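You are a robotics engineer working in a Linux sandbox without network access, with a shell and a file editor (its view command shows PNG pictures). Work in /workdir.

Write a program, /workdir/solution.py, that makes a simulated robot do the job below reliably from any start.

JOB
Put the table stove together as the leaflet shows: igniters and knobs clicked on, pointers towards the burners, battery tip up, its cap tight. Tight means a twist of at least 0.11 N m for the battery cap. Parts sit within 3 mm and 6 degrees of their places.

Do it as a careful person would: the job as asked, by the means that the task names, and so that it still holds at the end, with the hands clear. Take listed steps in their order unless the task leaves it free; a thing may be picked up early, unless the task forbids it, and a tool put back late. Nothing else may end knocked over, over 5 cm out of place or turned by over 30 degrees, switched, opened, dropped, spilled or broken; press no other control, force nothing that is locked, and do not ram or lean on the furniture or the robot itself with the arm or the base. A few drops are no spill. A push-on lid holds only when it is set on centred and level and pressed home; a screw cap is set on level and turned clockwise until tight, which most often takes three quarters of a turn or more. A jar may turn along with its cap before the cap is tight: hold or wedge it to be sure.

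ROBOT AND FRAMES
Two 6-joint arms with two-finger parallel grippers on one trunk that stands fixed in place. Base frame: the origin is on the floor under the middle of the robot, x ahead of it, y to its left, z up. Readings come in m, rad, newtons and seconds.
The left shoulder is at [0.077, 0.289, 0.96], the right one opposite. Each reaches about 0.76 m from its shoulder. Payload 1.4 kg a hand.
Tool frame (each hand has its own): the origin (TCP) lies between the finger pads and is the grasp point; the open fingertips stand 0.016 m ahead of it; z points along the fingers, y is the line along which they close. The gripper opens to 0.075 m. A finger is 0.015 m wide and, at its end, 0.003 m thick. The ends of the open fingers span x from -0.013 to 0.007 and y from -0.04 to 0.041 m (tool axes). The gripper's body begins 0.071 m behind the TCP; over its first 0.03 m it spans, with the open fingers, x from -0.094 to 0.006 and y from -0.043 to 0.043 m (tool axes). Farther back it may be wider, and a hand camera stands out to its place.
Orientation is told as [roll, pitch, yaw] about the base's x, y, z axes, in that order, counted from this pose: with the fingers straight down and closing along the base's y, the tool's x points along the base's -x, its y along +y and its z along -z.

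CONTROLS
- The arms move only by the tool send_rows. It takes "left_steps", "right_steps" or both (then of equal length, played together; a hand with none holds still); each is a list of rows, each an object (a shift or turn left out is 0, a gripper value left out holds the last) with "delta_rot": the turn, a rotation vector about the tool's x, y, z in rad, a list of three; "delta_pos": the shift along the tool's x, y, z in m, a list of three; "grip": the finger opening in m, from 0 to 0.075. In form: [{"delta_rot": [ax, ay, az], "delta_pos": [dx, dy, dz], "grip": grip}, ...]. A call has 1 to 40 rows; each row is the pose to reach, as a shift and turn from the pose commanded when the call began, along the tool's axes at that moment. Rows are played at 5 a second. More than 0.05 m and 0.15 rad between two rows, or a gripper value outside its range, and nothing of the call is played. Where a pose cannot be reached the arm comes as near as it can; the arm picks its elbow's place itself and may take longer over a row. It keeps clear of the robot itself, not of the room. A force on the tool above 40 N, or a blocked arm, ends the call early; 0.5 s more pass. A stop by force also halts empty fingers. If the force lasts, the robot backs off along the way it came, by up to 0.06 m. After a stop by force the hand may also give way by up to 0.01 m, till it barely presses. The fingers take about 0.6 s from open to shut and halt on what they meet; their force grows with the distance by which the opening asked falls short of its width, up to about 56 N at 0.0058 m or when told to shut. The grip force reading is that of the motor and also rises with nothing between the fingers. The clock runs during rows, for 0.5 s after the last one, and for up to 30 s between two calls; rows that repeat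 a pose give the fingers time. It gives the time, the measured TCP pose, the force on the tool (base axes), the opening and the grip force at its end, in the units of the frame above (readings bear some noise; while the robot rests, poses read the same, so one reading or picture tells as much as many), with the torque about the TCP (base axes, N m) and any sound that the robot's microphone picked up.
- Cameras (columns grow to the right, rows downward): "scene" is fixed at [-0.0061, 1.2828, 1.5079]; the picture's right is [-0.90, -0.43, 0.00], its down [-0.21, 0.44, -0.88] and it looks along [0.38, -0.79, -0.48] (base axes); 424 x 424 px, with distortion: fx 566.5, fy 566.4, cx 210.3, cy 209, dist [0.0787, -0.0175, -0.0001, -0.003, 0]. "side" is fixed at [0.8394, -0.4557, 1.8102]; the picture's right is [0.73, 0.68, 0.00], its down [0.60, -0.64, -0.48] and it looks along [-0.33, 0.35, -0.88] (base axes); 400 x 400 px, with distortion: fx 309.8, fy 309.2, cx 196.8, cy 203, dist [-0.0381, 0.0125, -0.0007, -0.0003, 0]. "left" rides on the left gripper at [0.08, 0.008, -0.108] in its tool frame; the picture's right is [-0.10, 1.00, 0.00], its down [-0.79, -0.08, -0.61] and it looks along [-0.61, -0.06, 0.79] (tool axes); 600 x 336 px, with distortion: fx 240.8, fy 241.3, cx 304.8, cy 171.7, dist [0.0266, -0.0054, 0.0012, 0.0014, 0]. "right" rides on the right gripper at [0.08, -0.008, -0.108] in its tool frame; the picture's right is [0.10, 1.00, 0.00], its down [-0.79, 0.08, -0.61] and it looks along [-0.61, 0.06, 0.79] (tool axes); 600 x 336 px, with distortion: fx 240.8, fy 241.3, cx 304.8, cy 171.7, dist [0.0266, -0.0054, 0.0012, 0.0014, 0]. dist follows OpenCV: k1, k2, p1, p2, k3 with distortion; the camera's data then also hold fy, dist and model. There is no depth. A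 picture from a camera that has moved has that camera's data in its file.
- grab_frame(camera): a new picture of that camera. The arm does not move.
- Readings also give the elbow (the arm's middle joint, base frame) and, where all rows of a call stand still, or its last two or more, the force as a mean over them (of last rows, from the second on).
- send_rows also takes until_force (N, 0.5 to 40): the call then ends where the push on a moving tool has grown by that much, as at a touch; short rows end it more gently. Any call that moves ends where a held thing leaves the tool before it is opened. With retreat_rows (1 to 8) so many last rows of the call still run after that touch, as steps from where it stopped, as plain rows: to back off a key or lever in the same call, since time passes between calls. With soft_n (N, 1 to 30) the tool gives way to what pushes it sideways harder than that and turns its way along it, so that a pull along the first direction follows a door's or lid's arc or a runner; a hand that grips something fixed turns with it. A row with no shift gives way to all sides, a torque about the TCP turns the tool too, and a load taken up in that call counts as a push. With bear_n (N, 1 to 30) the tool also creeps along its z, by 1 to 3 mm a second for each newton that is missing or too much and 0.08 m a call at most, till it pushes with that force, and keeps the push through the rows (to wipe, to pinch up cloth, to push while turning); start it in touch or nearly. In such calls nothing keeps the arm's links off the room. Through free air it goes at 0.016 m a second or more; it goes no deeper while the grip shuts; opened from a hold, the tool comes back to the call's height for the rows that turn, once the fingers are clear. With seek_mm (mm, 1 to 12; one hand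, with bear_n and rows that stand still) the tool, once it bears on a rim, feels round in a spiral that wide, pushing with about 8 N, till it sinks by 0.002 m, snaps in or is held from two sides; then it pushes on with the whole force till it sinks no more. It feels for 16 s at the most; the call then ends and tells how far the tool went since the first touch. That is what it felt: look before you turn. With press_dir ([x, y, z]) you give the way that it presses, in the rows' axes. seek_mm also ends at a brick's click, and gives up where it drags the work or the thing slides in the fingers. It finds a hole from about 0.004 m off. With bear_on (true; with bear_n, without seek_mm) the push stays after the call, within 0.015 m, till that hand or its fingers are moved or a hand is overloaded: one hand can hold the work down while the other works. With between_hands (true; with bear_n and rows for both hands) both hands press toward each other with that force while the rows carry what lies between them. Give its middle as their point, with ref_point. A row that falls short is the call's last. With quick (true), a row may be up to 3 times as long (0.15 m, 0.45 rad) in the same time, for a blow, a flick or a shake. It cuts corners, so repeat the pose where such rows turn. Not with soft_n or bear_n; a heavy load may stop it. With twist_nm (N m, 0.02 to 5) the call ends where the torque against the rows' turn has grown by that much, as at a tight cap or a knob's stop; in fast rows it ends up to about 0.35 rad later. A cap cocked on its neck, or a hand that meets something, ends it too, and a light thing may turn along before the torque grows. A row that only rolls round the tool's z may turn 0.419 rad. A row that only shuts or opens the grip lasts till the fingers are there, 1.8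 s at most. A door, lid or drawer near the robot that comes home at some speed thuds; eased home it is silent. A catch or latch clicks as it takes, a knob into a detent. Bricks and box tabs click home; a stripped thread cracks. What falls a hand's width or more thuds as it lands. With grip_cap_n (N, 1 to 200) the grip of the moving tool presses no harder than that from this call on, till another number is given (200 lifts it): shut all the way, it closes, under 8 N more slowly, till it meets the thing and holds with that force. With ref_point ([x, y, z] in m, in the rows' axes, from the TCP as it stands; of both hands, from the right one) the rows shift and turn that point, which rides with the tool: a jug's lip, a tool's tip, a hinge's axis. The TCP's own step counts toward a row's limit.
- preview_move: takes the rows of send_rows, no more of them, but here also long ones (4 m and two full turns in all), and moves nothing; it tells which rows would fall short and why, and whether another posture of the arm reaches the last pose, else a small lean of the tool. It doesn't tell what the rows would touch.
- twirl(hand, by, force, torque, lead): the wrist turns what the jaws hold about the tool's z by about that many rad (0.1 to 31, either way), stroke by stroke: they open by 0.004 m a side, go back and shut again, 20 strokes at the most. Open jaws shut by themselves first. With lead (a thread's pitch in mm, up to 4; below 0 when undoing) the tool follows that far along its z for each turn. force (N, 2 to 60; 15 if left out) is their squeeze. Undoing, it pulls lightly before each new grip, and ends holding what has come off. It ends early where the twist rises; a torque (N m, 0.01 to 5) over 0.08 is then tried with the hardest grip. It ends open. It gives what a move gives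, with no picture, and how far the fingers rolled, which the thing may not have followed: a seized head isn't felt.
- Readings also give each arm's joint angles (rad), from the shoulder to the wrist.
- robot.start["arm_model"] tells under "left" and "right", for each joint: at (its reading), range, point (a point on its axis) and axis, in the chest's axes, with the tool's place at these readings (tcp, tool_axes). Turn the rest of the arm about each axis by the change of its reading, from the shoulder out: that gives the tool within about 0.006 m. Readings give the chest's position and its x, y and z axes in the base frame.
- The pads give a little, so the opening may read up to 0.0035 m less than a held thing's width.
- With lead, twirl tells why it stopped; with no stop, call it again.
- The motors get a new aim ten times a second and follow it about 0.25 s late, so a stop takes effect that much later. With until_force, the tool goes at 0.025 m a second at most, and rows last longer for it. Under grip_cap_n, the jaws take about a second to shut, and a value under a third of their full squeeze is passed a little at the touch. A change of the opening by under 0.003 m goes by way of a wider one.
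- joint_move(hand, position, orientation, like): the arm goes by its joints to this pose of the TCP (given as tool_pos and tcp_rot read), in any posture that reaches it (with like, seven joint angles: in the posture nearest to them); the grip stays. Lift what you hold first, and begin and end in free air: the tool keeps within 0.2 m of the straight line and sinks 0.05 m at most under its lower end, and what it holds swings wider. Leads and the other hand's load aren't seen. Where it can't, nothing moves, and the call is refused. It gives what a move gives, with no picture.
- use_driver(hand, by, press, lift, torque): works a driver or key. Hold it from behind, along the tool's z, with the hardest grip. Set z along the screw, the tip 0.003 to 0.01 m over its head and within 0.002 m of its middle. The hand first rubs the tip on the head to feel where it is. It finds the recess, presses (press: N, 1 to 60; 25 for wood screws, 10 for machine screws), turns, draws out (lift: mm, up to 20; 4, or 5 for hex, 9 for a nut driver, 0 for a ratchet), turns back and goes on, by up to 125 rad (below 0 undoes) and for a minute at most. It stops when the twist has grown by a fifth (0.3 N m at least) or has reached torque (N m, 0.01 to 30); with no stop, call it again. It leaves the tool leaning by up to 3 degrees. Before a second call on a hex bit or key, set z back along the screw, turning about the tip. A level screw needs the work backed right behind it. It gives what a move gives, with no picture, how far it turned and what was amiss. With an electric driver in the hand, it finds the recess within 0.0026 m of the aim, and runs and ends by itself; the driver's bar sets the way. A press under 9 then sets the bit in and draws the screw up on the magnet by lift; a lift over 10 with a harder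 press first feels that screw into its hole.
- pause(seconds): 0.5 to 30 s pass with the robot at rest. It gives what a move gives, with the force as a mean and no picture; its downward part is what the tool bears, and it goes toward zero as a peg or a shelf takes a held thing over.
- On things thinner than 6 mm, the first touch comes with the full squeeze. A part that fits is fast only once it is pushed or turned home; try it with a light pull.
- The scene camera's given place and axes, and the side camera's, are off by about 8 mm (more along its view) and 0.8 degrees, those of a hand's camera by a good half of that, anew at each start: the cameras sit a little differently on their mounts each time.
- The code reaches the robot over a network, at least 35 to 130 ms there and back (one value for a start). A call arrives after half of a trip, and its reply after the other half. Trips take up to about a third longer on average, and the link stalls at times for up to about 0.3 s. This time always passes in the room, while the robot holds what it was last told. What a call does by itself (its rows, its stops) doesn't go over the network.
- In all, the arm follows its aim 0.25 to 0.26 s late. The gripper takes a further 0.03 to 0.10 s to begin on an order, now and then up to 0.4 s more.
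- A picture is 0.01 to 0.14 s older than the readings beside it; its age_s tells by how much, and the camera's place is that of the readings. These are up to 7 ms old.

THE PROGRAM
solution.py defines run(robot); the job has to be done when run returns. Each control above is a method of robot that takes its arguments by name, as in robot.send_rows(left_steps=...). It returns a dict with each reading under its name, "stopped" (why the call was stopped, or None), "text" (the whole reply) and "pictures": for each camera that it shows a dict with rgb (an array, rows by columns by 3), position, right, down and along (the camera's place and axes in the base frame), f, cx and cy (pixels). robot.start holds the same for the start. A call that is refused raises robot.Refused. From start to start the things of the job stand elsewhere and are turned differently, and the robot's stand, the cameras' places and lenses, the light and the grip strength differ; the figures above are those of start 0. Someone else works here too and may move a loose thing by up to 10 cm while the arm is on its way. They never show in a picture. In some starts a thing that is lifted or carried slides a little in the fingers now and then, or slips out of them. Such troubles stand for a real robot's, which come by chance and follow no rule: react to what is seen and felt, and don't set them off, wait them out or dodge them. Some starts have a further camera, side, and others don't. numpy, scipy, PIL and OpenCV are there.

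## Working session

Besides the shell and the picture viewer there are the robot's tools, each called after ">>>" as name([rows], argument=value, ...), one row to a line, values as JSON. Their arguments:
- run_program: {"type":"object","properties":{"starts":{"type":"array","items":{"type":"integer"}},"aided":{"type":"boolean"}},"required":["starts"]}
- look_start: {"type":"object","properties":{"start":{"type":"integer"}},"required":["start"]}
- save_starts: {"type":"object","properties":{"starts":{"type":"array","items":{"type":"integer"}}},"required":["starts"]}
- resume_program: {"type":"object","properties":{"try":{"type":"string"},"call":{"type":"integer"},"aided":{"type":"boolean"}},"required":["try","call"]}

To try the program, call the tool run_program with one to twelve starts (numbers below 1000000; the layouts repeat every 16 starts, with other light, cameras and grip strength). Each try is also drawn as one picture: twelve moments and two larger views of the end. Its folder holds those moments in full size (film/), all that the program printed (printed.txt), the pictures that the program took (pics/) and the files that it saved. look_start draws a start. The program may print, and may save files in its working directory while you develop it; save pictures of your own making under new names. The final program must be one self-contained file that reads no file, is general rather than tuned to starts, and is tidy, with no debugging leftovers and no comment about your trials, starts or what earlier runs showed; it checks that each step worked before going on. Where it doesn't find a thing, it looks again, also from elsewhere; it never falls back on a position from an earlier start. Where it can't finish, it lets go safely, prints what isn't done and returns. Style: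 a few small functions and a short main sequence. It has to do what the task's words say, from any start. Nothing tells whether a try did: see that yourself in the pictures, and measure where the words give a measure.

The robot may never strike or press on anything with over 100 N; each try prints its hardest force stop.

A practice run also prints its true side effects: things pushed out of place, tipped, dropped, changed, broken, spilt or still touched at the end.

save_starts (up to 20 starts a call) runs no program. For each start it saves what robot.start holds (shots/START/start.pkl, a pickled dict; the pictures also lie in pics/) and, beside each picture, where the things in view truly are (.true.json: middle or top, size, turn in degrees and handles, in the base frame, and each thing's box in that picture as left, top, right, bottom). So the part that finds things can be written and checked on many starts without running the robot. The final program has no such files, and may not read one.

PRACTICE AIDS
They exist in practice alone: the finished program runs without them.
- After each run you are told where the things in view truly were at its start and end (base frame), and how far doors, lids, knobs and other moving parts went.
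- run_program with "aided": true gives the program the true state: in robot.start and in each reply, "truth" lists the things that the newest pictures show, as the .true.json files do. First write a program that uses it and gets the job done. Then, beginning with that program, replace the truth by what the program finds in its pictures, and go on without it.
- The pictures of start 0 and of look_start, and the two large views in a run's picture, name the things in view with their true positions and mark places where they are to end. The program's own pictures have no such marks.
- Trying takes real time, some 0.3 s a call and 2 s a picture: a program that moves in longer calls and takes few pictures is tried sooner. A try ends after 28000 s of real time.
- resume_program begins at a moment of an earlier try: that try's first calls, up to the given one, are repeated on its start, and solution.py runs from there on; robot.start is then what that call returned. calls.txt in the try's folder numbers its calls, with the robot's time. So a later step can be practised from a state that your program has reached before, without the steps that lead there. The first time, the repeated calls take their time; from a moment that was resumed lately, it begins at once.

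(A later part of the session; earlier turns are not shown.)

```bash
cd /workdir; cat src/70_plan.py src/80_work.py
```

```text
# ---------------------------------------------------------------- planning grasps

HEADINGS = turns(UP, np.arange(24) * np.pi / 12)


def opening_for(kind):
    return min(kind.width + 0.02, OPEN)


def crowding(gaps):
    return np.where(gaps > -0.001, 4 * np.exp((0.002 - gaps) / 0.0025), np.inf)


@functools.cache
def grasps_of(kind):
    """Tool poses in the part's frame, by heading and by style, and what each of them costs."""
    styles, costs = [], []
    pitches = np.arange(-65, 66, 5) if kind.slender else np.arange(-30, 51, 5)
    for (rank, offset), pitch in itertools.product(enumerate(kind.offsets), pitches * DEG):
        tool = tool_facing([0], [pitch])[0]
        pinch = carry(tool, np.array([0.6 + 3 * np.clip(pitch / 0.5, -1, 1), 0, 15.3]) * MM)
        tool[:3, 3] = offset[0] - pinch[0], offset[1], kind.tip - carry(tool, finger_corners(0)[0, 0])[:, 2].min()
        styles.append(tool)
        costs.append(((pitch - 0.1) / (0.35 if kind is KNOB else 0.6)) ** 2 + 0.3 * (rank == 2))
    costs = np.tile(costs + crowding(clearance(np.array(styles), opening_for(kind), [placed(kind.shape)])), (len(HEADINGS), 1))
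    if kind.folds == 4:
        costs[np.arange(len(HEADINGS)) % 6 > 0] = np.inf
    return HEADINGS[:, None] @ np.array(styles), costs


def awkwardness(arm, kind, tools, things):
    """A cost for each tool pose round a part of this kind: infinite if out of reach or blocked, high near one that failed."""
    room = np.minimum(*(arm.chain.room(arm.joints_for(lifted(tools, up))) for up in (0, 0.025)))
    reached, costs = room > 0.02, np.full(room.shape, np.inf)
    if reached.any():
        tools = tools[reached]
        gaps = clearance_at(arm, arm.joints_for(lifted(tools, 0.002)), (opening_for(kind), kind.width), things)
        again = sum(np.exp(-norm((tools - T)[:, :3, 3]) / 0.04 - norm(rotvec(inverse(T) @ tools)) / 0.4) for T in arm.failed)
        costs[reached] = 4 * np.exp(-room[reached] / 0.12) + crowding(gaps) + 5 * again
    return costs


def strain(arms, kind, T, things):
    return np.array([awkwardness(arm, kind, T @ grasps_of(kind)[0], things) for arm in arms])


def by_yaw(table):
    """The strain for each yaw at which the part may be set down."""
    return np.array([np.roll(table, -k, axis=1) for k in range(len(HEADINGS))])


def next_leg(arms, part, seat, things, spots):
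    """The arm, the grasp and the pose to carry the part to: its seat, or one of the spots for a change of grasp."""
    kind, (grasps, style), change = part.kind, grasps_of(part.kind), 4
    start = strain(arms, kind, part.pose, things) + style
    targets, ends = seat @ HEADINGS, by_yaw(strain(arms, kind, seat, things))
    if kind.folds:
        targets, ends = targets[::len(HEADINGS) // kind.folds], ends[::len(HEADINGS) // kind.folds]
    if (start + ends).min() > 2.5 * change and (spots := spots()):
        rests, onward = np.vstack([by_yaw(strain(arms, kind, spot, things)) for spot in spots]), ends
        for _ in range(2):
            via = rests + (rests + style + onward.min(0) + change).min((1, 2, 3), keepdims=True)
            onward = np.vstack([ends, via])
        targets, ends = np.vstack([targets, *(spot @ HEADINGS for spot in spots)]), onward
    target, arm, heading, way = np.unravel_index(np.argmin(start + ends), ends.shape)
    cost = (start + ends).min()
    if cost == np.inf:
        raise Trouble("no grasp brings it to its place")
    return SimpleNamespace(arm=arms[arm], grasp=grasps[heading, way], target=targets[target], cost=cost,
                           last=norm(targets[target][:3, 3] - seat[:3, 3]) < 1e-6)


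def rest_for(arm, part, things, spots):
    """The best of the spots, turned as it suits, for the arm to set down the part that it holds; or None."""
    targets = (np.reshape(spots, (-1, 1, 4, 4)) @ HEADINGS).reshape(-1, 4, 4)
    costs = awkwardness(arm, part.kind, targets @ inverse(part.in_hand), things) + 10 * norm((targets - part.pose)[:, :3, 3])
    return targets[np.argmin(costs)] if np.isfinite(costs).any() else None


def stroke_for(arms, cap, things):
    """The arm, the first grasp and the angle of a long and easy clockwise stroke on the cap."""
    grasps, style = grasps_of(cap.kind)
    table = strain(arms, cap.kind, cap.pose, things) + style
    costs = np.maximum.accumulate([np.roll(table, k, axis=1) for k in range(10)])[1:]
    costs += 24 / np.arange(1, 10)[:, None, None, None]
    if costs.min() == np.inf:
        raise Trouble("no grasp can turn it")
    steps, arm, heading, way = np.unravel_index(np.argmin(costs), costs.shape)
    return arms[arm], grasps[heading, way], (steps + 1) * 2 * np.pi / len(HEADINGS)


def free_spots(part, stove, mat, others):
    """Poses on the stove's plate and on the mat in which the part can be set down for a while, the roomiest first."""
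    def inside(thing, x, y):
        return carry(thing.pose, lattice((r / MM - x, x - r / MM, 15), (r / MM - y, y - r / MM, 36), (0, 0, 1)))

    r, spots = max(part.shape.radius, part.lying * part.shape.top / 2), []
    floor = inside(mat, 175, 515)
    places = np.vstack([inside(stove, 108, 188), floor[STOVE.distance(carry(inverse(stove.pose), floor)) > r + 0.02]])
    centres = np.vstack([carry(stove.pose, np.pad(STOVE.discs[:, 4:], ((0, 0), (0, 1)))), *(other.middle for other in others)])
    gaps = (norm((places[:, None] - centres)[..., :2]) - np.r_[STOVE.discs[:, 1], [other.shape.radius for other in others]]).min(1) - r
    for i in np.argsort(0.05 * norm(places[:, :2] - [0.4, 0]) - gaps.clip(None, 0.03)):
        if gaps[i] > 0.008 and len(spots) < 30 and all(norm(places[i] - spot) > 0.06 for spot in spots):
            spots.append(places[i])
    flat = pose(UP * part.shape.radius, LEFT * np.pi / 2) @ pose(-UP * part.shape.top / 2)
    return [pose(spot) for spot in spots] + [pose(spot) @ turn @ flat for spot in spots[:5 * part.lying] for turn in HEADINGS[::3]]


# ---------------------------------------------------------------- the work

PARKED = np.array([-0.78, 0.05, 1.65, 1.4, 1.57, 0])
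STEADY, PINCH = spread(0.4, 0.15), np.array([0, 0, 0.01])
TRIES, TWIST = 7, 0.25


def pointer_of(view, knob):
    """By how much the knob's white line is turned from the x axis of its pose."""
    def seen(frames, along, across):
        points = carry(knob.pose @ frames, lattice(along, across, (22, 22, 1)))
        return cv2.remap(view.rgb.mean(-1, dtype=np.float32), view.pixel(points).astype(np.float32), None, cv2.INTER_CUBIC)

    frames = np.vstack([lifted(turns(UP, np.arange(120) * 3 * DEG), up * MM) for up in np.linspace(-1.6, 1.6, 9)])
    line = seen(frames, (4.8, 13.8, 9), (-0.5, 0.5, 2))
    around = np.hstack([seen(frames, (4.8, 12.3, 6), (-2.8, 2.8, 2)), seen(frames, (1.5, 2.8, 3), (-0.5, 0.5, 2))])
    best, along, across = frames[np.argmax(line.mean(1) - 0.3 * line.std(1) - around.mean(1))], (5.5, 13, 8), (-3, 3, 25)
    patch = seen(best[None], along, across).reshape(25, 8)
    weights = (patch - 0.6 * np.percentile(patch, 20) - 0.4 * patch.max(0)).clip(1e-6)
    middles = np.linspace(*across) @ weights / weights.sum(0)
    return wrapped(yaw_of(best) + np.polyfit(np.r_[0, np.linspace(*along)], np.r_[0, middles], 1, w=np.r_[0.2, np.ones(8)])[0])


def squared_up(part):
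    """Levels a part that stands flat; turns a round part that leans about its own axis till its y axis is level."""
    if tilt_of(part.pose) < 4 * DEG:
        part.pose = pose(part.middle, UP * yaw_of(part.pose)) @ pose(-UP * part.shape.top / 2)
    elif not part.kind.folds:
        part.pose = part.pose @ pose(turn=UP * np.arctan2(part.pose[2, 1], part.pose[2, 0]))


class Work:
    """What the robot knows of the table, and the steps that it takes on it."""

    def __init__(self, robot):
        self.arms = [Arm(robot, side) for side in ("left", "right")]
        self.stove, self.mat, self.loose, self.fitted = None, None, [], []
        self.furniture = [placed(Shape(bars=[((170, -900, 700), (900, 900, 815))]))]
        self.rng = np.random.default_rng(0)

    def parts(self, but=None):
        return [part for part in self.fitted + self.loose if part is not but]

    def hiding(self, but=None):
        return [self.stove, *self.parts(but)] if self.stove else []

    def things(self, but=None):
        return self.hiding(but) + self.furniture

    def park(self, arm):
        if norm(arm.q - PARKED) > 0.3:
            arm.follow(route(arm, PARKED, self.things()))

    def go(self, arm, q, grip=None, load=None):
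        for other in self.arms:
            if other is not arm:
                self.park(other)
        stopped = arm.follow(route(arm, q, self.things(load), load), grip, stride=0.025 if load else 0.04)
        if stopped or norm((arm.tool - arm.tool_at(q))[:3, 3]) > 0.05:
            raise Trouble("the arm was stopped on its way")

    def look(self, arm, load=None):
        """A view from the arm's camera; what it shows of the stove corrects the arm's pose first."""
        view, pivot = arm.look(), arm.tool[:3, 3]
        if load:
            load.pose = arm.tool @ load.in_hand
        match = functools.partial(fit, view, [self.stove, *self.fitted], pivot, others=self.loose)
        found = match(arm.doubt(pivot))
        if found.length > 700 and (found.support < 0.6 or found.surprise > 4):
            wide = match(arm.doubt(pivot) + spread(8, 2), tries=12)
            if wide.support > max(found.support + 0.08, 0.55):
                arm.cov += 0.3 * arm.UNKNOWN
                found = match(arm.doubt(pivot), tries=0, start=wide.step)
        arm.sure = found.support > 0.45 and found.length > 250 and found.surprise < 6
        if arm.sure:
            arm.correct(found, pivot)
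        if load:
            load.pose = arm.tool @ load.in_hand
        return arm.view()

    def views_from(self, stations):
        """A view from each arm and its joint angles, as far as the arms get there."""
        views = []
        for arm, q in stations:
            with contextlib.suppress(Trouble):
                arm.droop = np.zeros(6)
                if norm(q - arm.q) > 0.1:
                    self.go(arm, q, OPEN)
                views.append(self.look(arm))
        return views

    def views_of(self, arm, place, distance, wishes, but=None):
        options = (vantage(arm, place, distance, self.things(but), *wish) for wish in wishes)
        return self.views_from((arm, q) for q in options if q is not None)

    def find_stove(self, arm):
        for x, y, heading in ((0.52, 0, 0), (0.44, -0.08, 0), (0.6, 0, 0), (0.52, 0.12, 30), (0.52, -0.12, -30), (0.4, 0.05, 0)):
            self.go(arm, vantage(arm, np.array([x, y, PLATE_Z]), 0.31, self.things(), heading, -15), OPEN)
            seen = stove_sighting(arm.look())
            if seen is not None:
                self.stove = self.stove or placed(STOVE, pose([*seen[:2, 3], PLATE_Z], UP * yaw_of(seen)))
                pivot = self.stove.pose[:3, 3]
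                start = step_between(self.stove.pose, seen, pivot)
                arm.correct(fit(arm.view(), [self.stove], pivot, arm.doubt(pivot), tries=0, start=start), pivot)
                arm.grey = mat_colour(arm.view(), self.stove)
                return
        raise Trouble("the stove was not found")

    def survey(self):
        """Views of the whole table, from other places each time."""
        places = carry(self.mat.pose, lattice((-240, 240, 19), (-630, 630, 48), (12, 12, 1)))
        places[STOVE.distance(carry(inverse(self.stove.pose), places)) < 0, 2] = PLATE_Z + 0.025
        return self.views_from(covering_views(self.arms, places, self.stove, self.things(), self.rng))

    def take_stock(self):
        for arm in self.arms:
            self.find_stove(arm)
            place = self.stove.pose[:3, 3] + [-0.02, 0.05 * np.sign(arm.chain.foot[1]), 0.012]
            self.views_of(arm, place, 0.22, ((70, -15), (-70, -5), (0, 30)))
        self.mat = placed(MAT, pose([*self.stove.pose[:2, 3], MAT_Z]))
        self.furniture.append(placed(BOARD, self.mat.pose @ pose(-0.03 * AHEAD) @ BOARD_POSE))
        views = self.survey()
        self.mat = mat_under(self.stove, views)
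        self.furniture = [self.mat, placed(TABLE, self.mat.pose), placed(BOARD, self.mat.pose @ BOARD_POSE)]
        self.loose = find_parts([kind for kind in LEAFLET for _ in kind.seats], views, [self.stove])
        for part in self.loose:
            squared_up(part)

    def spots_for(self, part):
        return free_spots(part, self.stove, self.mat, self.parts(part))

    def plan(self, part, seat):
        return next_leg(self.arms, part, seat, self.things(part), lambda: self.spots_for(part))

    def nearest_arm(self, place):
        return min(self.arms, key=lambda arm: norm(arm.chain.foot - place))

    def inspect(self, arm, part):
        """Looks at the part closely from two sides and takes in how it lies now; tells whether it was there."""
        kind, others, slack = part.kind, self.hiding(part), spread(1, 0.3)
        views = self.views_of(arm, part.middle, 0.16 + 0.8 * part.shape.radius, ((-55, 10), (55, 10)), part)
        known = best_pose([Part(kind, part.pose, part.cov + spread(4, 3))], views, others, slack)
        fresh = candidates(kind, views, [likely_places(view, [kind], MAT_Z - 0.003) for view in views], others, slack)
        best = max([known, *fresh], key=lambda found: found.score - 0.3 * norm(found.middle - part.middle))
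        if best.score < 0.3:
            return False
        shift, part.pose, part.cov, part.score = norm(best.middle - part.middle), best.pose, best.cov, best.score
        if kind is KNOB:
            part.pose = part.pose @ pose(turn=UP * np.angle(sum(np.exp(1j * pointer_of(view, part)) for view in views)))
            part.shape, part.cov = KNOB_IN_DETAIL, part.cov + spread(0.3, [0.5, 0.5, 4])
            best_pose([part], views, others, slack)
        part.cov = part.cov + spread(0.7, 0.5)
        squared_up(part)
        return shift < 0.025 or self.inspect(arm, part)

    def search(self, kind, views):
        """Adds the most convincing part of this kind that the views show besides the known ones."""
        found = [part for level in (MAT_Z - 0.003, PLATE_Z) for part in find_parts([kind], views, self.hiding(), level=level)]
        for part in sorted(found, key=lambda part: -part.score)[:1]:
            squared_up(part)
            self.loose.append(part)
        return bool(found)

    def find(self, kind, seat):
        """A loose part of this kind, seen from close by. Where it is gone, looks round that place, then all over the table."""
        for attempt in range(5):
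            parts = sorted((part for part in self.loose if part.kind is kind), key=lambda part: norm(part.middle - seat[:3, 3]))
            if not parts:
                self.search(kind, self.survey())
                continue
            part, arm = parts[0], self.nearest_arm(parts[0].middle)
            with contextlib.suppress(Trouble):
                arm = self.plan(part, seat).arm
            if self.inspect(arm, part):
                return part
            self.loose.remove(part)
            if attempt < 2:
                self.search(kind, self.views_of(self.nearest_arm(part.middle), part.middle, 0.29, ((-60, -5), (0, -20), (60, -5))))
        raise Trouble("it was not found")

    def recheck(self, arm, part):
        """Looks at the part from where the hand is; it has to be about where it was."""
        found = part.match(arm.look(), self.hiding(part), STEADY, 3)
        if found.support < 0.25:
            raise Trouble("it has been moved")
        part.take_in(found, STEADY)
        return found

    def pick(self, arm, part, grasp):
        kind = part.kind
        above = 0.02 + (0.015 if part.lying else part.shape.top - kind.tip)
        self.go(arm, arm.joints_for(lifted(part.pose @ grasp, above)), min(opening_for(kind) + 0.015, OPEN))
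        arm.settle(lifted(part.pose @ grasp, above - 0.01), 0.004)
        self.recheck(arm, part)
        for height in (0.003, 0, 0):
            arm.settle(lifted(part.pose @ grasp, height), 0.001 + height, opening_for(kind))
            self.recheck(arm, part)
            if norm((arm.tool - part.pose @ grasp)[:3, 3]) < 0.002:
                break
        slip = step_between(inverse(grasp), inverse(arm.tool) @ part.pose, PINCH)
        if norm(slip[:3]) > 0.008:
            raise Trouble("the hand did not get to it")
        arm.grip(0)
        part.in_hand = part.taken = nudged(inverse(grasp), slip * [1, 0, 1, 0, 1, 0], PINCH)
        arm.rise(0.03, 0.005)
        if not self.holds(arm, part):
            raise Trouble("the grasp missed it")

    def holds(self, arm, part):
        return -0.0035 < arm.gap - part.kind.width < 0.002

    def measure_load(self, arm, part):
        """Looks how the part sits between the fingers: as it was taken, unless it has clearly slid."""
        view, slack = self.look(arm, part), spread(0.2, 0.1)
        if not self.holds(arm, part):
            raise Trouble("it slipped out of the fingers")
        swing = lever(part.middle - carry(arm.tool, PINCH)) @ both_axes(arm.tool)
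        steady, slid = (Part(part.kind, arm.tool @ part.taken, swing @ doubt @ swing.T, part.shape)
                        for doubt in (spread([1.2, 0.4, 1], [1.5, 2, 2.5]), spread([3.2, 0.5, 3.2], [3.5, 6, 4])))
        for guess, tries in ((steady, 2), (slid, 6)):
            guess.found = guess.match(view, [], slack, tries)
            guess.take_in(guess.found, slack)
        best = slid if slid.found.support > steady.found.support + 0.08 else steady
        if best.found.support > 0.25:
            part.pose, part.in_hand = best.pose, inverse(arm.tool) @ best.pose
        if best is slid:
            part.taken = part.in_hand
        return best.found

    def line_up(self, arm, part, target, height):
        """Brings the held part to that height over the target."""
        for more in (0.012, 0, 0, 0, 0):
            self.measure_load(arm, part)
            off = step_between(lifted(target, height), part.pose, target[:3, 3] + UP * height)
            if norm(off[:2]) < 0.0015 and abs(off[2]) < 0.003 and norm(off[3:5]) < 2 * DEG and abs(off[5]) < 1.5 * DEG:
                break
            arm.settle(lifted(target, height + more) @ inverse(part.in_hand), 0.001 + more / 4)

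    def push_home(self, arm, part, seat):
        """Feels the part into its seat; tells whether it went all the way, and clicked if it is one that does."""
        kind, arm.sounds = part.kind, ""
        arm.approach(lifted(seat, max(kind.sink - 0.003, -0.001)) @ inverse(part.in_hand))
        for feeling in ({"bear_n": 3}, {"bear_n": 8, "seek_mm": 5}):
            arm.send([arm.aim] * (5 + int(kind.sink / 0.003)), press_dir=arm.downwards(), **feeling)
            self.measure_load(arm, part)
            if "snap" in arm.sounds or part.pose[2, 3] - seat[2, 3] < max(0.0035, 0.4 * kind.sink):
                return not kind.clicks or self.click(arm)
        return False

    def click(self, arm):
        """Presses down, harder each time, till the part is heard to snap on."""
        q = arm.q
        for force in (8, 13, 19, 25):
            if "snap" in arm.sounds or arm.push(q, -force * UP):
                break
        if arm.aim is not arm.reading:
            arm.relax()
        return "snap" in arm.sounds

    def place(self, arm, part, target, seated):
        height = part.kind.sink * seated + 0.005
        self.go(arm, arm.joints_for(lifted(target, height + 0.022) @ inverse(part.in_hand)), load=part)
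        for _ in range(3):
            self.line_up(arm, part, target, height)
            if not seated:
                arm.approach(lifted(target, -0.001) @ inverse(part.in_hand))
            if not seated or self.push_home(arm, part, target):
                return
            arm.rise(target[2, 3] + height + 0.01 - part.pose[2, 3])
        raise Trouble("it did not go home")

    def let_go(self, arm, part):
        """Opens the hand, with no push or pull left in the arm, and lifts it clear."""
        part.pose, part.cov = arm.tool @ part.in_hand, spread(2, 3)
        arm.send([arm.reading], opening_for(part.kind))
        arm.rise(0.04)

    def sits(self, arm, part, seat):
        """Whether the view from just above shows the part in its seat."""
        view = self.look(arm)
        seen = Part(part.kind, seat, spread([2, 2, 1], [2, 2, 3]))
        found = seen.match(view, self.hiding(part), STEADY, 3)
        seen.take_in(found, STEADY)
        return found.support > 0.3 and norm(seen.middle - carry(seat, UP * part.shape.top / 2)) < 0.003 and tilt_of(seen.pose) < 5 * DEG

    def set_aside(self, arm, part, origin):
        rest = rest_for(arm, part, self.things(part), self.spots_for(part))
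        with contextlib.suppress(Trouble):
            self.place(arm, part, origin if rest is None else rest, False)

    def carry_over(self, part, leg):
        """Takes the part one leg of its way; if it can't be placed there, it is set aside."""
        arm, origin = leg.arm, part.pose
        arm.droop = np.zeros(6)
        arm.failed.append(origin @ leg.grasp)
        try:
            self.pick(arm, part, leg.grasp)
            arm.failed[-1] = leg.target @ leg.grasp
            self.place(arm, part, leg.target, leg.last)
            arm.failed.pop()
        except Trouble:
            if self.holds(arm, part):
                self.set_aside(arm, part, origin)
            raise
        finally:
            arm.droop = np.zeros(6)
            if self.holds(arm, part):
                self.let_go(arm, part)

    def fit_part(self, kind, seat):
        seat, troubles = self.stove.pose @ seat, []
        for arm in self.arms:
            arm.failed = []
        for _ in range(TRIES):
            try:
                part = self.find(kind, seat)
                leg = self.plan(part, seat)
                self.carry_over(part, leg)
                if not leg.last:
                    continue
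                if "pop" in leg.arm.sounds if kind.clicks else not self.sits(leg.arm, part, leg.target):
                    raise Trouble("it does not sit right")
                part.pose = leg.target
                self.loose.remove(part)
                self.fitted.append(part)
                return
            except Trouble as trouble:
                troubles.append(trouble)
                if len(troubles) == TRIES - 2:
                    raise
        raise Trouble("it could not be brought to its place")

    def thread_left(self, arm, cap):
        """Measures how high the cap still stands over the plate."""
        found = fit(self.look(arm), [cap], cap.middle, spread([0.3, 0.3, 2], 1), tries=6)
        if found.support > 0.4:
            cap.pose = lifted(cap.pose, found.step[2])
        return cap.pose[2, 3] - PLATE_Z

    def tighten(self):
        """Turns the battery cap clockwise, stroke by stroke, till it is down and has stopped the hand twice running."""
        cap, stops = self.fitted[-1], 0
        arm, grasp, angle = stroke_for(self.arms, cap, self.things(cap))
        self.go(arm, arm.joints_for(lifted(cap.pose @ grasp, 0.04)), opening_for(cap.kind))
        for _ in range(int(2.5 * THREAD / PITCH * 2 * np.pi / angle)):
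            nearly = self.thread_left(arm, cap) < 0.0017
            tools = cap.pose @ turns(UP, -np.linspace(0, angle, int(angle / (0.06 if nearly else 0.125)) + 2)) @ grasp
            arm.settle(tools[0], 0.001, cap.kind.width + 0.012)
            arm.grip(0)
            stopped = arm.follow(arm.joints_for(tools[1:]), bear_n=4, press_dir=arm.downwards(), twist_nm=TWIST)
            arm.grip(cap.kind.width + 0.012)
            stops = stops + 1 if stopped and nearly else 0
            if stops == 2:
                break
            back = arm.joints_for(tools[::-1])
            arm.follow(back[np.argmin(norm(back - arm.q)):][::-2][::-1])
        arm.rise(0.04)
        if stops < 2:
            raise Trouble("it did not get tight")

    def withdraw(self):
        for arm in self.arms:
            self.park(arm)
```

```bash
cd /workdir; cat dev/t_find.py dev/run_dev.py dev/logw.py dev/t_cov.py dev/sv2.py dev/t_miss.py
```

```text
from mos import *
def check(D,parts,L):
    T=[(t['name'],t['p']) for t in D.truth]; miss=[]; used=set()
    for n,p in T:
        c=[q for q in parts if q.kind.name==n and norm((q.middle-p)[:2])<0.012]
        if c: used.add(id(c[0]))
        else: miss.append(n)
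    low=sorted((q for q in parts if id(q) in used),key=lambda q:q.score)[:2]
    rest=['%s %.2f (%.0f,%.0f)%s'%(q.kind.name,q.score,*carry(inverse(D.M),q.middle)[:2]*1e3,' t%.0f'%(tilt_of(q.pose)/DEG) if tilt_of(q.pose)>.1 else '') for q in parts if id(q) not in used]
    print('L%d'%L,len(parts),'MISS' if miss else '',*miss,'| low',*['%s %.2f'%(q.kind.name[-9:],q.score) for q in low],'| other:',', '.join(rest),flush=True)
if __name__=='__main__':
    for r in [r for r in RUNS if r.startswith(sys.argv[1])][int(sys.argv[2])::int(sys.argv[3])]:
        D=surveyed(r); m=mat_under(D.stove,D.views)
        check(D,find_parts([k for k in LEAFLET for _ in k.seats],D.views,[D.stove,placed(BOARD,m.pose@BOARD_POSE)]),int(r[-4:])%16)
import pickle,os,time,json,traceback
def snapshot(w):
    return dict(arms=[{k:v for k,v in vars(a).items() if k!='robot' and k!='chain'} for a in w.arms],stove=w.stove.pose,mat=w.mat.pose,
        **{g:[{**{k:v for k,v in vars(p).items() if k not in('kind','shape')},'name':p.kind.name,'detail':p.shape is not p.kind.shape} for p in getattr(w,g)] for g in('loose','fitted')})
def restore(robot,s):
    K={k.name:k for k in LEAFLET}; w=Work.__new__(Work); w.arms=[]; w.rng=np.random.default_rng(s['calls'])
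    for d in s['arms']:
        a=Arm.__new__(Arm); a.chain=Chain(s['start'],d['side']); vars(a).update(d); a.robot=robot; w.arms.append(a)
    w.stove=SimpleNamespace(shape=STOVE,pose=s['stove']); T=s['mat']; w.mat=placed(MAT,T); w.furniture=[w.mat,placed(TABLE,T),placed(BOARD,T@BOARD_POSE)]
    for g in('loose','fitted'):
        setattr(w,g,[])
        for d in s[g]: p=Part(K[d['name']],None,None); vars(p).update(d); p.shape=KNOB_IN_DETAIL if d.get('detail') else p.shape; getattr(w,g).append(p)
    return w
def instrument(robot):
    out=open('trace.txt','w',buffering=1); f=lambda v,k=1e3:' '.join('%.1f'%x for x in np.ravel(v)*k)
    def say(*a): print(robot.calls(),*a,file=out)
    robot.say=say
    def wrap(cls,name,after,before=None):
        if not hasattr(cls,name): return
        g=getattr(cls,name)
        def h(*a,**kw):
            b=before(*a,**kw) if before else None
            try: r=g(*a,**kw)
            except Trouble as e: say('TROUBLE',name,e); raise
            after(r,b,*a,**kw); return r
        setattr(cls,name,h)
    def sent(r,b,arm,aims,grip=None,**o):
        R=[x for x in robot.log[b:] if x[0]=='send_rows'][-1][2]; went=[v for k,v in R.items() if 'first touch' in k]
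        if o or r or R.get('heard'): say('  send',{k:v for k,v in o.items() if k!='press_dir'} or '','t%.0f'%R['time'],'F',f(R[arm.side+'_ft_force'],1),'Mz %.2f'%R[arm.side+'_moment'][2],(r or '')[:100],R.get('heard',''),went and 'went '+f(went))
    wrap(Arm,'send',sent,lambda *a,**k:len(robot.log))
    wrap(Arm,'push',lambda r,b,arm,q,F:say('  push',f(F,1),'F',f(robot.log[-1][2].get(arm.side+'_ft_force',0),1),'moved',f((arm.tool-b)[:3,3]),arm.sounds),lambda arm,q,F:arm.tool_at(q))
    wrap(Arm,'ease',lambda r,b,arm:norm(arm.reading[:3,3]-b)>0.002 and say('  ease',f(arm.reading[:3,3]-b)),lambda arm:arm.reading[:3,3])
    wrap(Arm,'approach',lambda r,b,arm,goal,*a,**k:say('  appr',f(step_between(goal,arm.tool,goal[:3,3])[:3]),'|',f(step_between(goal,arm.tool,goal[:3,3])[3:],1/DEG)))
    wrap(Arm,'correct',lambda r,b,arm,found,p:say('  stove %.2f len %d sur %.1f'%(found.support,found.length,found.surprise),'step',f(found.step[:3])))
    def viewed(r,b,w,arm,load=None): robot.note('look',arm.side,r.camera,arm.tool,arm.gap,arm.grey,[(getattr(getattr(t,'kind',None),'name','stove'),t.pose) for t in w.hiding()],load and load.kind.name)
    wrap(Work,'look',viewed)
    def matched(n):
        def m(r,b,w,arm,part,*a,**k):
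            x=''
            if n=='load':
                S=min((w.stove.pose@s for s in part.kind.seats),key=lambda S:norm(S[:3,3]-part.pose[:3,3])); x='at '+f(part.pose[:3,3]-S[:3,3])+' tilt %.1f gap %.1f'%(tilt_of(part.pose)/DEG,arm.gap*1e3)+(' SLID' if part.taken is not b else '')+('' if arm.sure else ' UNSURE')+(' yaw %.1f'%(wrapped(yaw_of(part.pose)-yaw_of(S),2*np.pi/part.kind.folds)/DEG) if part.kind.folds else '')
            say('  '+n,'%.2f sur %.1f'%(r.support,r.surprise),'step',f(r.step[:3]),x)
            robot.note('look',arm.side,arm.tool@arm.mount,arm.tool,arm.gap,arm.grey,[(part.kind.name,part.pose)],n)
        return m
    wrap(Work,'recheck',matched('recheck')); wrap(Work,'measure_load',matched('load'),lambda w,arm,p:p.taken)
    wrap(Work,'inspect',lambda r,b,w,arm,p:say(' inspect',r,'%.2f'%p.score,'moved',f(p.middle-b),'at',f(p.pose[:3,3]),'tilt %.0f'%(tilt_of(p.pose)/DEG)),lambda w,arm,p:p.middle)
    wrap(Work,'search',lambda r,b,w,k,v:say(' search',len(v),r,r and '%.2f '%w.loose[-1].score+f(w.loose[-1].middle)))
    wrap(Work,'pick',lambda r,b,w,arm,p,g:say(' picked',arm.side,'z %.1f pitch %.0f gap %.1f'%(p.pose[2,3]*1e3,np.degrees(np.arccos(-g[2,2])),arm.gap*1e3)))
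    for n in('place','find','fit_part','go','tighten'): wrap(Work,n,lambda *a,**k:0)
    wrap(Part,'take_in',lambda r,b,p,found,slack:setattr(robot,'last',(p,found)))
    wrap(Work,'sits',lambda r,b,w,arm,p,T:say(' sits',r,'%.2f'%robot.last[1].support,f(robot.last[0].pose[:3,3]-T[:3,3]),'tilt %.1f'%(tilt_of(robot.last[0].pose)/DEG),'yaw %.1f'%(wrapped(yaw_of(robot.last[0].pose)-yaw_of(T))/DEG)))
    wrap(Work,'thread_left',lambda r,b,w,arm,p:say('  thread',f(r),arm.side))
    wrap(Work,'plan',lambda r,b,w,p,T:say('  plan',r.arm.side,'%.1f'%r.cost,r.last))
    wrap(Work,'take_stock',lambda r,b,w:say('stock',len(w.loose),' '.join('%s:%.2f'%(p.kind.name[0]+p.kind.name.split()[-1][:4],p.score) for p in w.loose),'mat',f(w.mat.pose[:2,3])))
def run(robot):
    cfg=json.load(open('/workdir/dev/cfg.json')); cfg.update(cfg.get(os.getcwd().split('start')[-1],{})); robot=Logged(robot); instrument(robot); exec(open('/workdir/dev/'+cfg['patch']).read() if cfg.get('patch') else '',globals())
    try:
        if cfg.get('resume'):
            s=pickle.load(open('/workdir/runs/%s/cp%02d.pkl'%tuple(cfg['resume']),'rb')); robot.base=s['calls']; robot.log.append(('base',s['calls'],{},0)); w=restore(robot,s); start=s['start']; first=cfg['resume'][1]
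        else: w=Work(robot); w.take_stock(); start=robot.start; first=0
        for k,(kind,seat) in enumerate([(kind,seat) for kind in LEAFLET for seat in kind.seats]+[(BATTERY_CAP,None)]):
            if k<first or k not in cfg.get('only',range(99)): continue
            pickle.dump({**snapshot(w),'start':start,'calls':robot.calls()},open('cp%02d.pkl'%k,'wb'))
            if k>=cfg.get('stop',99): break
            robot.say('==',k,kind.name,'cpu %.0f'%time.process_time())
            try: w.fit_part(kind,seat) if k<18 else w.fitted[-1].kind is BATTERY_CAP and w.tighten()
            except Trouble as e: robot.say('FAILED',k,e)
            except Exception: robot.say(traceback.format_exc()[-700:])
        globals().get('experiment',lambda w,r:0)(w,robot); w.withdraw(); robot.say('END cpu %.0f'%time.process_time())
    finally: robot.save()
class Logged:
    """development only: records every call"""
    def __init__(s,robot):
        s._r=robot; s.base=0; s.n=0; s.start=robot.start; s.Refused=robot.Refused; s.log=[('start',{},s._pack(robot.start),time.time())]
    def _pack(s,r):
        r=dict(r); r['pictures']={c:{**p,'rgb':cv2.imencode('.jpg',p['rgb'],[cv2.IMWRITE_JPEG_QUALITY,97,cv2.IMWRITE_JPEG_SAMPLING_FACTOR,cv2.IMWRITE_JPEG_SAMPLING_FACTOR_444])[1]} for c,p in r.get('pictures',{}).items()}
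        return r
    def __getattr__(s,n):
        f=getattr(s._r,n)
        def g(**kw):
            r=f(**kw); s.n+=1; s.log.append((n,kw,s._pack(r),time.time())); return r
        return g
    def calls(s): return s.base+s.n
    def note(s,*a): s.log.append(('note',a,{},time.time()))
    def save(s): pickle.dump(s.log,open('log.pkl','wb'))
from mos import *
import run_dev
def fake_work(r):
    g=dict(globals()); exec(open('/workdir/dev/run_dev.py').read(),g)
    s=pickle.load(open(f'/workdir/runs/{r}/cp00.pkl','rb')); D=surveyed(r)
    if s['mat'].shape!=(4,4): s['mat']=mat_under(D.stove,D.views).pose
    w=g['restore'](None,s)
    for a in w.arms: a.picture=s['start']['pictures'][a.side]; a.failed=[]
    return w,D
if __name__=='__main__':
  for r in (RUNS[0],RUNS[1],RUNS[9]):
    w,D=fake_work(r); w.loose=[]; w.furniture=[placed(Shape(bars=[((170, -900, 700), (900, 900, 815))])),w.furniture[2]]
    places = carry(w.mat.pose, lattice((-240, 240, 19), (-630, 630, 48), (12, 12, 1)))
    places[STOVE.distance(carry(inverse(w.stove.pose), places)) < 0, 2] = PLATE_Z + 0.025
    t=time.time(); C=covering_views(w.arms,places,w.stove,w.things(),w.rng); print(len(C),'%.1fs'%(time.time()-t))
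    tot=0
    for a,q in C:
        a.q=q; v=a.view(OPEN); tot=tot+visible(v,places,[w.stove])*(norm(places-v.eye)<0.37)
    print('\n'.join(''.join(str(min(int(x),9)) for x in row[::-1]) for row in tot.reshape(48,19).T[::-2]))
"""survey views of a full run, with truth"""
from lk import *
KK={k.name:k for k in LEAFLET}
def truth(n):
    T={}
    for f in sorted(glob.glob(f'/workdir/shots/{n%16}/pics/*.true.json')):
        for t in json.load(open(f))['things']: T[(t['name'],*np.round(t['centre'],3))]=t
    return list(T.values())
def surveyed(run):
    f=f'/workdir/dev/cache/{run}.pkl'
    if not os.path.exists(f):
        os.makedirs('/workdir/dev/cache',exist_ok=True)
        A=looks(run); cp=pickle.load(open(sorted(glob.glob(f'/workdir/runs/{run}/cp*.pkl'))[0],'rb'))
        pickle.dump(([(k,v.lens,v.camera,v.grey,v.tool,v.gap,v.side) for k,L in A.items() if k<=cp['calls'] and L.meta for v in [L.view]],cp['stove'],cp['mat'],cp['loose']),open(f,'wb'))
    R,S,mat,loose=pickle.load(open(f,'rb')); V=[]
    for k,pic,cam,grey,tool,gap,side in R:
        v=View(pic,cam,grey); mask_hand(v,tool,gap); v.side,v.k=side,k; V.append(v)
    n=int(run.split('start')[1]); tr=truth(n); b=[t for t in tr if t['name']=='table stove body'][0]
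    true=pose([*b['centre'][:2],PLATE_Z],UP*(b['yaw']+90)*DEG)@pose([-0.009,0,0]); M=S@inverse(true)
    for t in tr: t['p']=carry(M,t['centre']); t['name']={'control knob':'knob'}.get(t['name'],t['name'])
    return SimpleNamespace(views=V,stove=Th(STOVE,S),mat=mat,truth=[t for t in tr if t is not b],loose=loose,M=M)
def patch(v,p,half=0.03,size=130):
    c=v.pixel(p); h=half*v.lens['f']/((p-v.eye)@v.camera[:3,2]); k=size/2/h
    return cv2.warpAffine(v.rgb,np.array([[-k,0,size/2+k*c[0]],[0,-k,size/2+k*c[1]]]),(size,size),flags=cv2.INTER_CUBIC)
def showing(D,p,n=4): return sorted([v for v in D.views if visible(v,p[None],[D.stove])[0]],key=lambda v:norm(v.eye-p))[:n]
RUNS=[os.path.basename(os.path.dirname(f)) for f in sorted(glob.glob('/workdir/runs/*/cp00.pkl')) if f.split('/')[-2]>='014']
SECOND={0:(.515,-.229),1:(.539,-.17),2:(.275,.176),4:(.455,.162),6:(.266,.061),7:(.361,-.262),8:(.375,.34),13:(.254,-.164),10:(.2,.05),5:(.385,-.09),3:(.325,-.36)}
def igniters(D,r):
    L=int(r[-4:])%16
    return [t['p'] for t in D.truth if 'igniter' in t['name']]+([np.array([*SECOND[L],.761])] if L in SECOND else [])
from mos import *
ims=[];lab=[]
for spec in sys.argv[1:]:
    run,name,*xy=spec.split(':'); r=[x for x in RUNS if x.endswith(run)][-1]; D=surveyed(r); kind=[k for k in LEAFLET if k.name.endswith(name)][0]
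    m=mat_under(D.stove,D.views); things=[D.stove,placed(BOARD,m.pose@BOARD_POSE)]
    P=[carry(D.M,[float(xy[0])/1e3,float(xy[1])/1e3,.757])] if xy else [t['p'] for t in D.truth if t['name']==kind.name]
    places=[likely_places(v,[kind],MAT_Z-.003) for v in D.views]; C=candidates(kind,D.views,places,things,spread(2,.5))
    print(spec,[ '%.2f@%.0f'%(c.score,min(norm(c.middle-p) for p in P)*1e3) for c in C])
    for p in P:
        print('  ',carry(inverse(D.M),p)*1e3,['%.2f'%max([a for a,b in places[D.views.index(v)][kind] if norm(b-p)<.025],default=0) for v in showing(D,p,5)],[np.round(c.scores,2) for c in C if norm(c.middle-p)<.02])
        for v in (showing(D,p,5)+[None]*5)[:5]:
            im=patch(v,p,max(.03,kind.shape.radius*1.5),156) if v else np.zeros((156,156,3),np.uint8); ims.append(im); lab.append(run[-2:]+' %.0f'%(100*norm(v.eye-p)) if v else '')
sheet(ims,10,'v/a.png',1,lab)
```

```bash
cd /workdir; cat dev/igt.py dev/mos.py; ls runs | awk -F_ '{print $1}' | uniq -c | tail -5; df -h /workdir | tail -1
```

```text
"""true igniter poses by multi-view fit"""
from mos import *
SEC={0:(515,-229),1:(540,-166),2:(275,176),3:(611,-31),4:(455,162),6:(266,61),7:(361,-262),8:(375,340),9:(347,70),10:(200,50),11:(398,-202),12:(290,-104),13:(254,-164),14:(375,288),15:(246,-97)}
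def true_igniters(r):
    f=f'/workdir/dev/cache/ig_{r}.pkl'
    if os.path.exists(f): return pickle.load(open(f,'rb'))
    D=surveyed(r); L=int(r[-4:])%16; P=[(t['p'],t['centre'][2]<.749) for t in D.truth if t['name']=='igniter']
    if L in SEC:
        p=np.array([*SEC[L],757])*MM; p=p if r<'016' and L in(0,2,4,6,7,8,10,13) else carry(D.M,p)
        if all(norm(p-q)>.02 for q,_ in P): P.append((p,L==10))
    out=[]
    for p,lying in P:
        V=[v for v in showing(D,p,6) if norm(v.eye-p)<.45]; best=[]
        for way in (np.arange(12)*np.pi/6 if lying else [0]):
            g=Part(IGNITER,pose(p,UP*way)@pose(turn=LEFT*lying*np.pi/2)@pose(-UP*.012),spread(4,[10,10,12] if lying else 1)); s=[]
            for v in V*2:
                f_=g.match(v,[D.stove],spread(2,.5),4); s.append(f_.support)
                if f_.support>.3: g.take_in(f_,spread(2,.5))
            best.append((np.mean(s[len(V):]) if V else 0,g.pose))
        out.append(max(best,key=lambda b:b[0]))
    pickle.dump(out,open(f,'wb')); return out
if __name__=='__main__':
    R=[]
    for r in RUNS:
        D=surveyed(r)
        for s,T in true_igniters(r):
            g=Part(IGNITER,T,spread(.1,.1)); row=[]
            for v in showing(D,g.middle,4):
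                if norm(v.eye-g.middle)>.42: continue
                f=g.match(v,[D.stove],spread(2,.5),3); T2=nudged(T,f.step,g.middle); ring=turns(UP,np.arange(24)*np.pi/12)[:,:3,0]
                pts=carry(T2,np.vstack([ring*.006+UP*z for z in(.005,.014)]) if g.lying else ring*.003+UP*.022); pts=pts[visible(v,pts,[Th(g.shape,T2),D.stove])]
                if not len(pts): continue
                c=np.median(v.at(v.rgb,v.pixel(pts)),0)/v.grey; l=c.mean(); b=v.rgb[...,2].copy(); sp=np.median(v.at(b/(cv2.medianBlur(b,55)+1.),v.pixel(pts)))
                R.append((l,(c[0]-c[1])/(l+.05),(c[1]-c[2])/(l+.05),sp,f.support,g.lying,v.at(colours_of(v)['white'],v.pixel(pts)).mean())); row.append('%.0f/%.0f'%(f.support*100,R[-1][-1]*100))
            print(r[-4:],'%.2f'%s,'lying' if g.lying else '',*row,end=' | ')
    R=np.array(R); print()
    for m in(0,1): print(np.percentile(R[R[:,5]==m],(0,5,25,50,75,95,100),axis=0).T[[0,1,2,3,4,6]])
from sv2 import *
def mosaic(D,z=0.755,cell=0.0015):
    X,Y=np.arange(0.88,0.1,-cell),np.arange(0.75,-0.75,-cell); P=np.dstack([*np.meshgrid(X,Y,indexing='ij'),np.full((len(X),len(Y)),z)]).astype(np.float32)
    best=np.full(P.shape[:2],9.); im=np.zeros((*P.shape[:2],3),np.uint8); cnt=np.zeros(P.shape[:2])
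    for v in D.views:
        ok=v.shows(P); d=np.where(ok,norm((P-v.eye)[...,:2]),9); m=d<best; best=np.minimum(best,d)
        im[m]=cv2.remap(v.rgb,v.pixel(P).astype(np.float32),None,cv2.INTER_LINEAR)[m]
    return im
if __name__=='__main__':
    ims=[cv2.resize(mosaic(surveyed(r)),None,fx=0.8,fy=0.8,interpolation=cv2.INTER_AREA) for r in RUNS if int(r[-4:])%16 in map(int,sys.argv[1:])]
    sheet(ims,2,'v/a.png',1,sys.argv[1:])
      5 012
      2 013
     12 014
      1 015
      9 016
/dev/vda        252G  4.5G   77G   6% /
```

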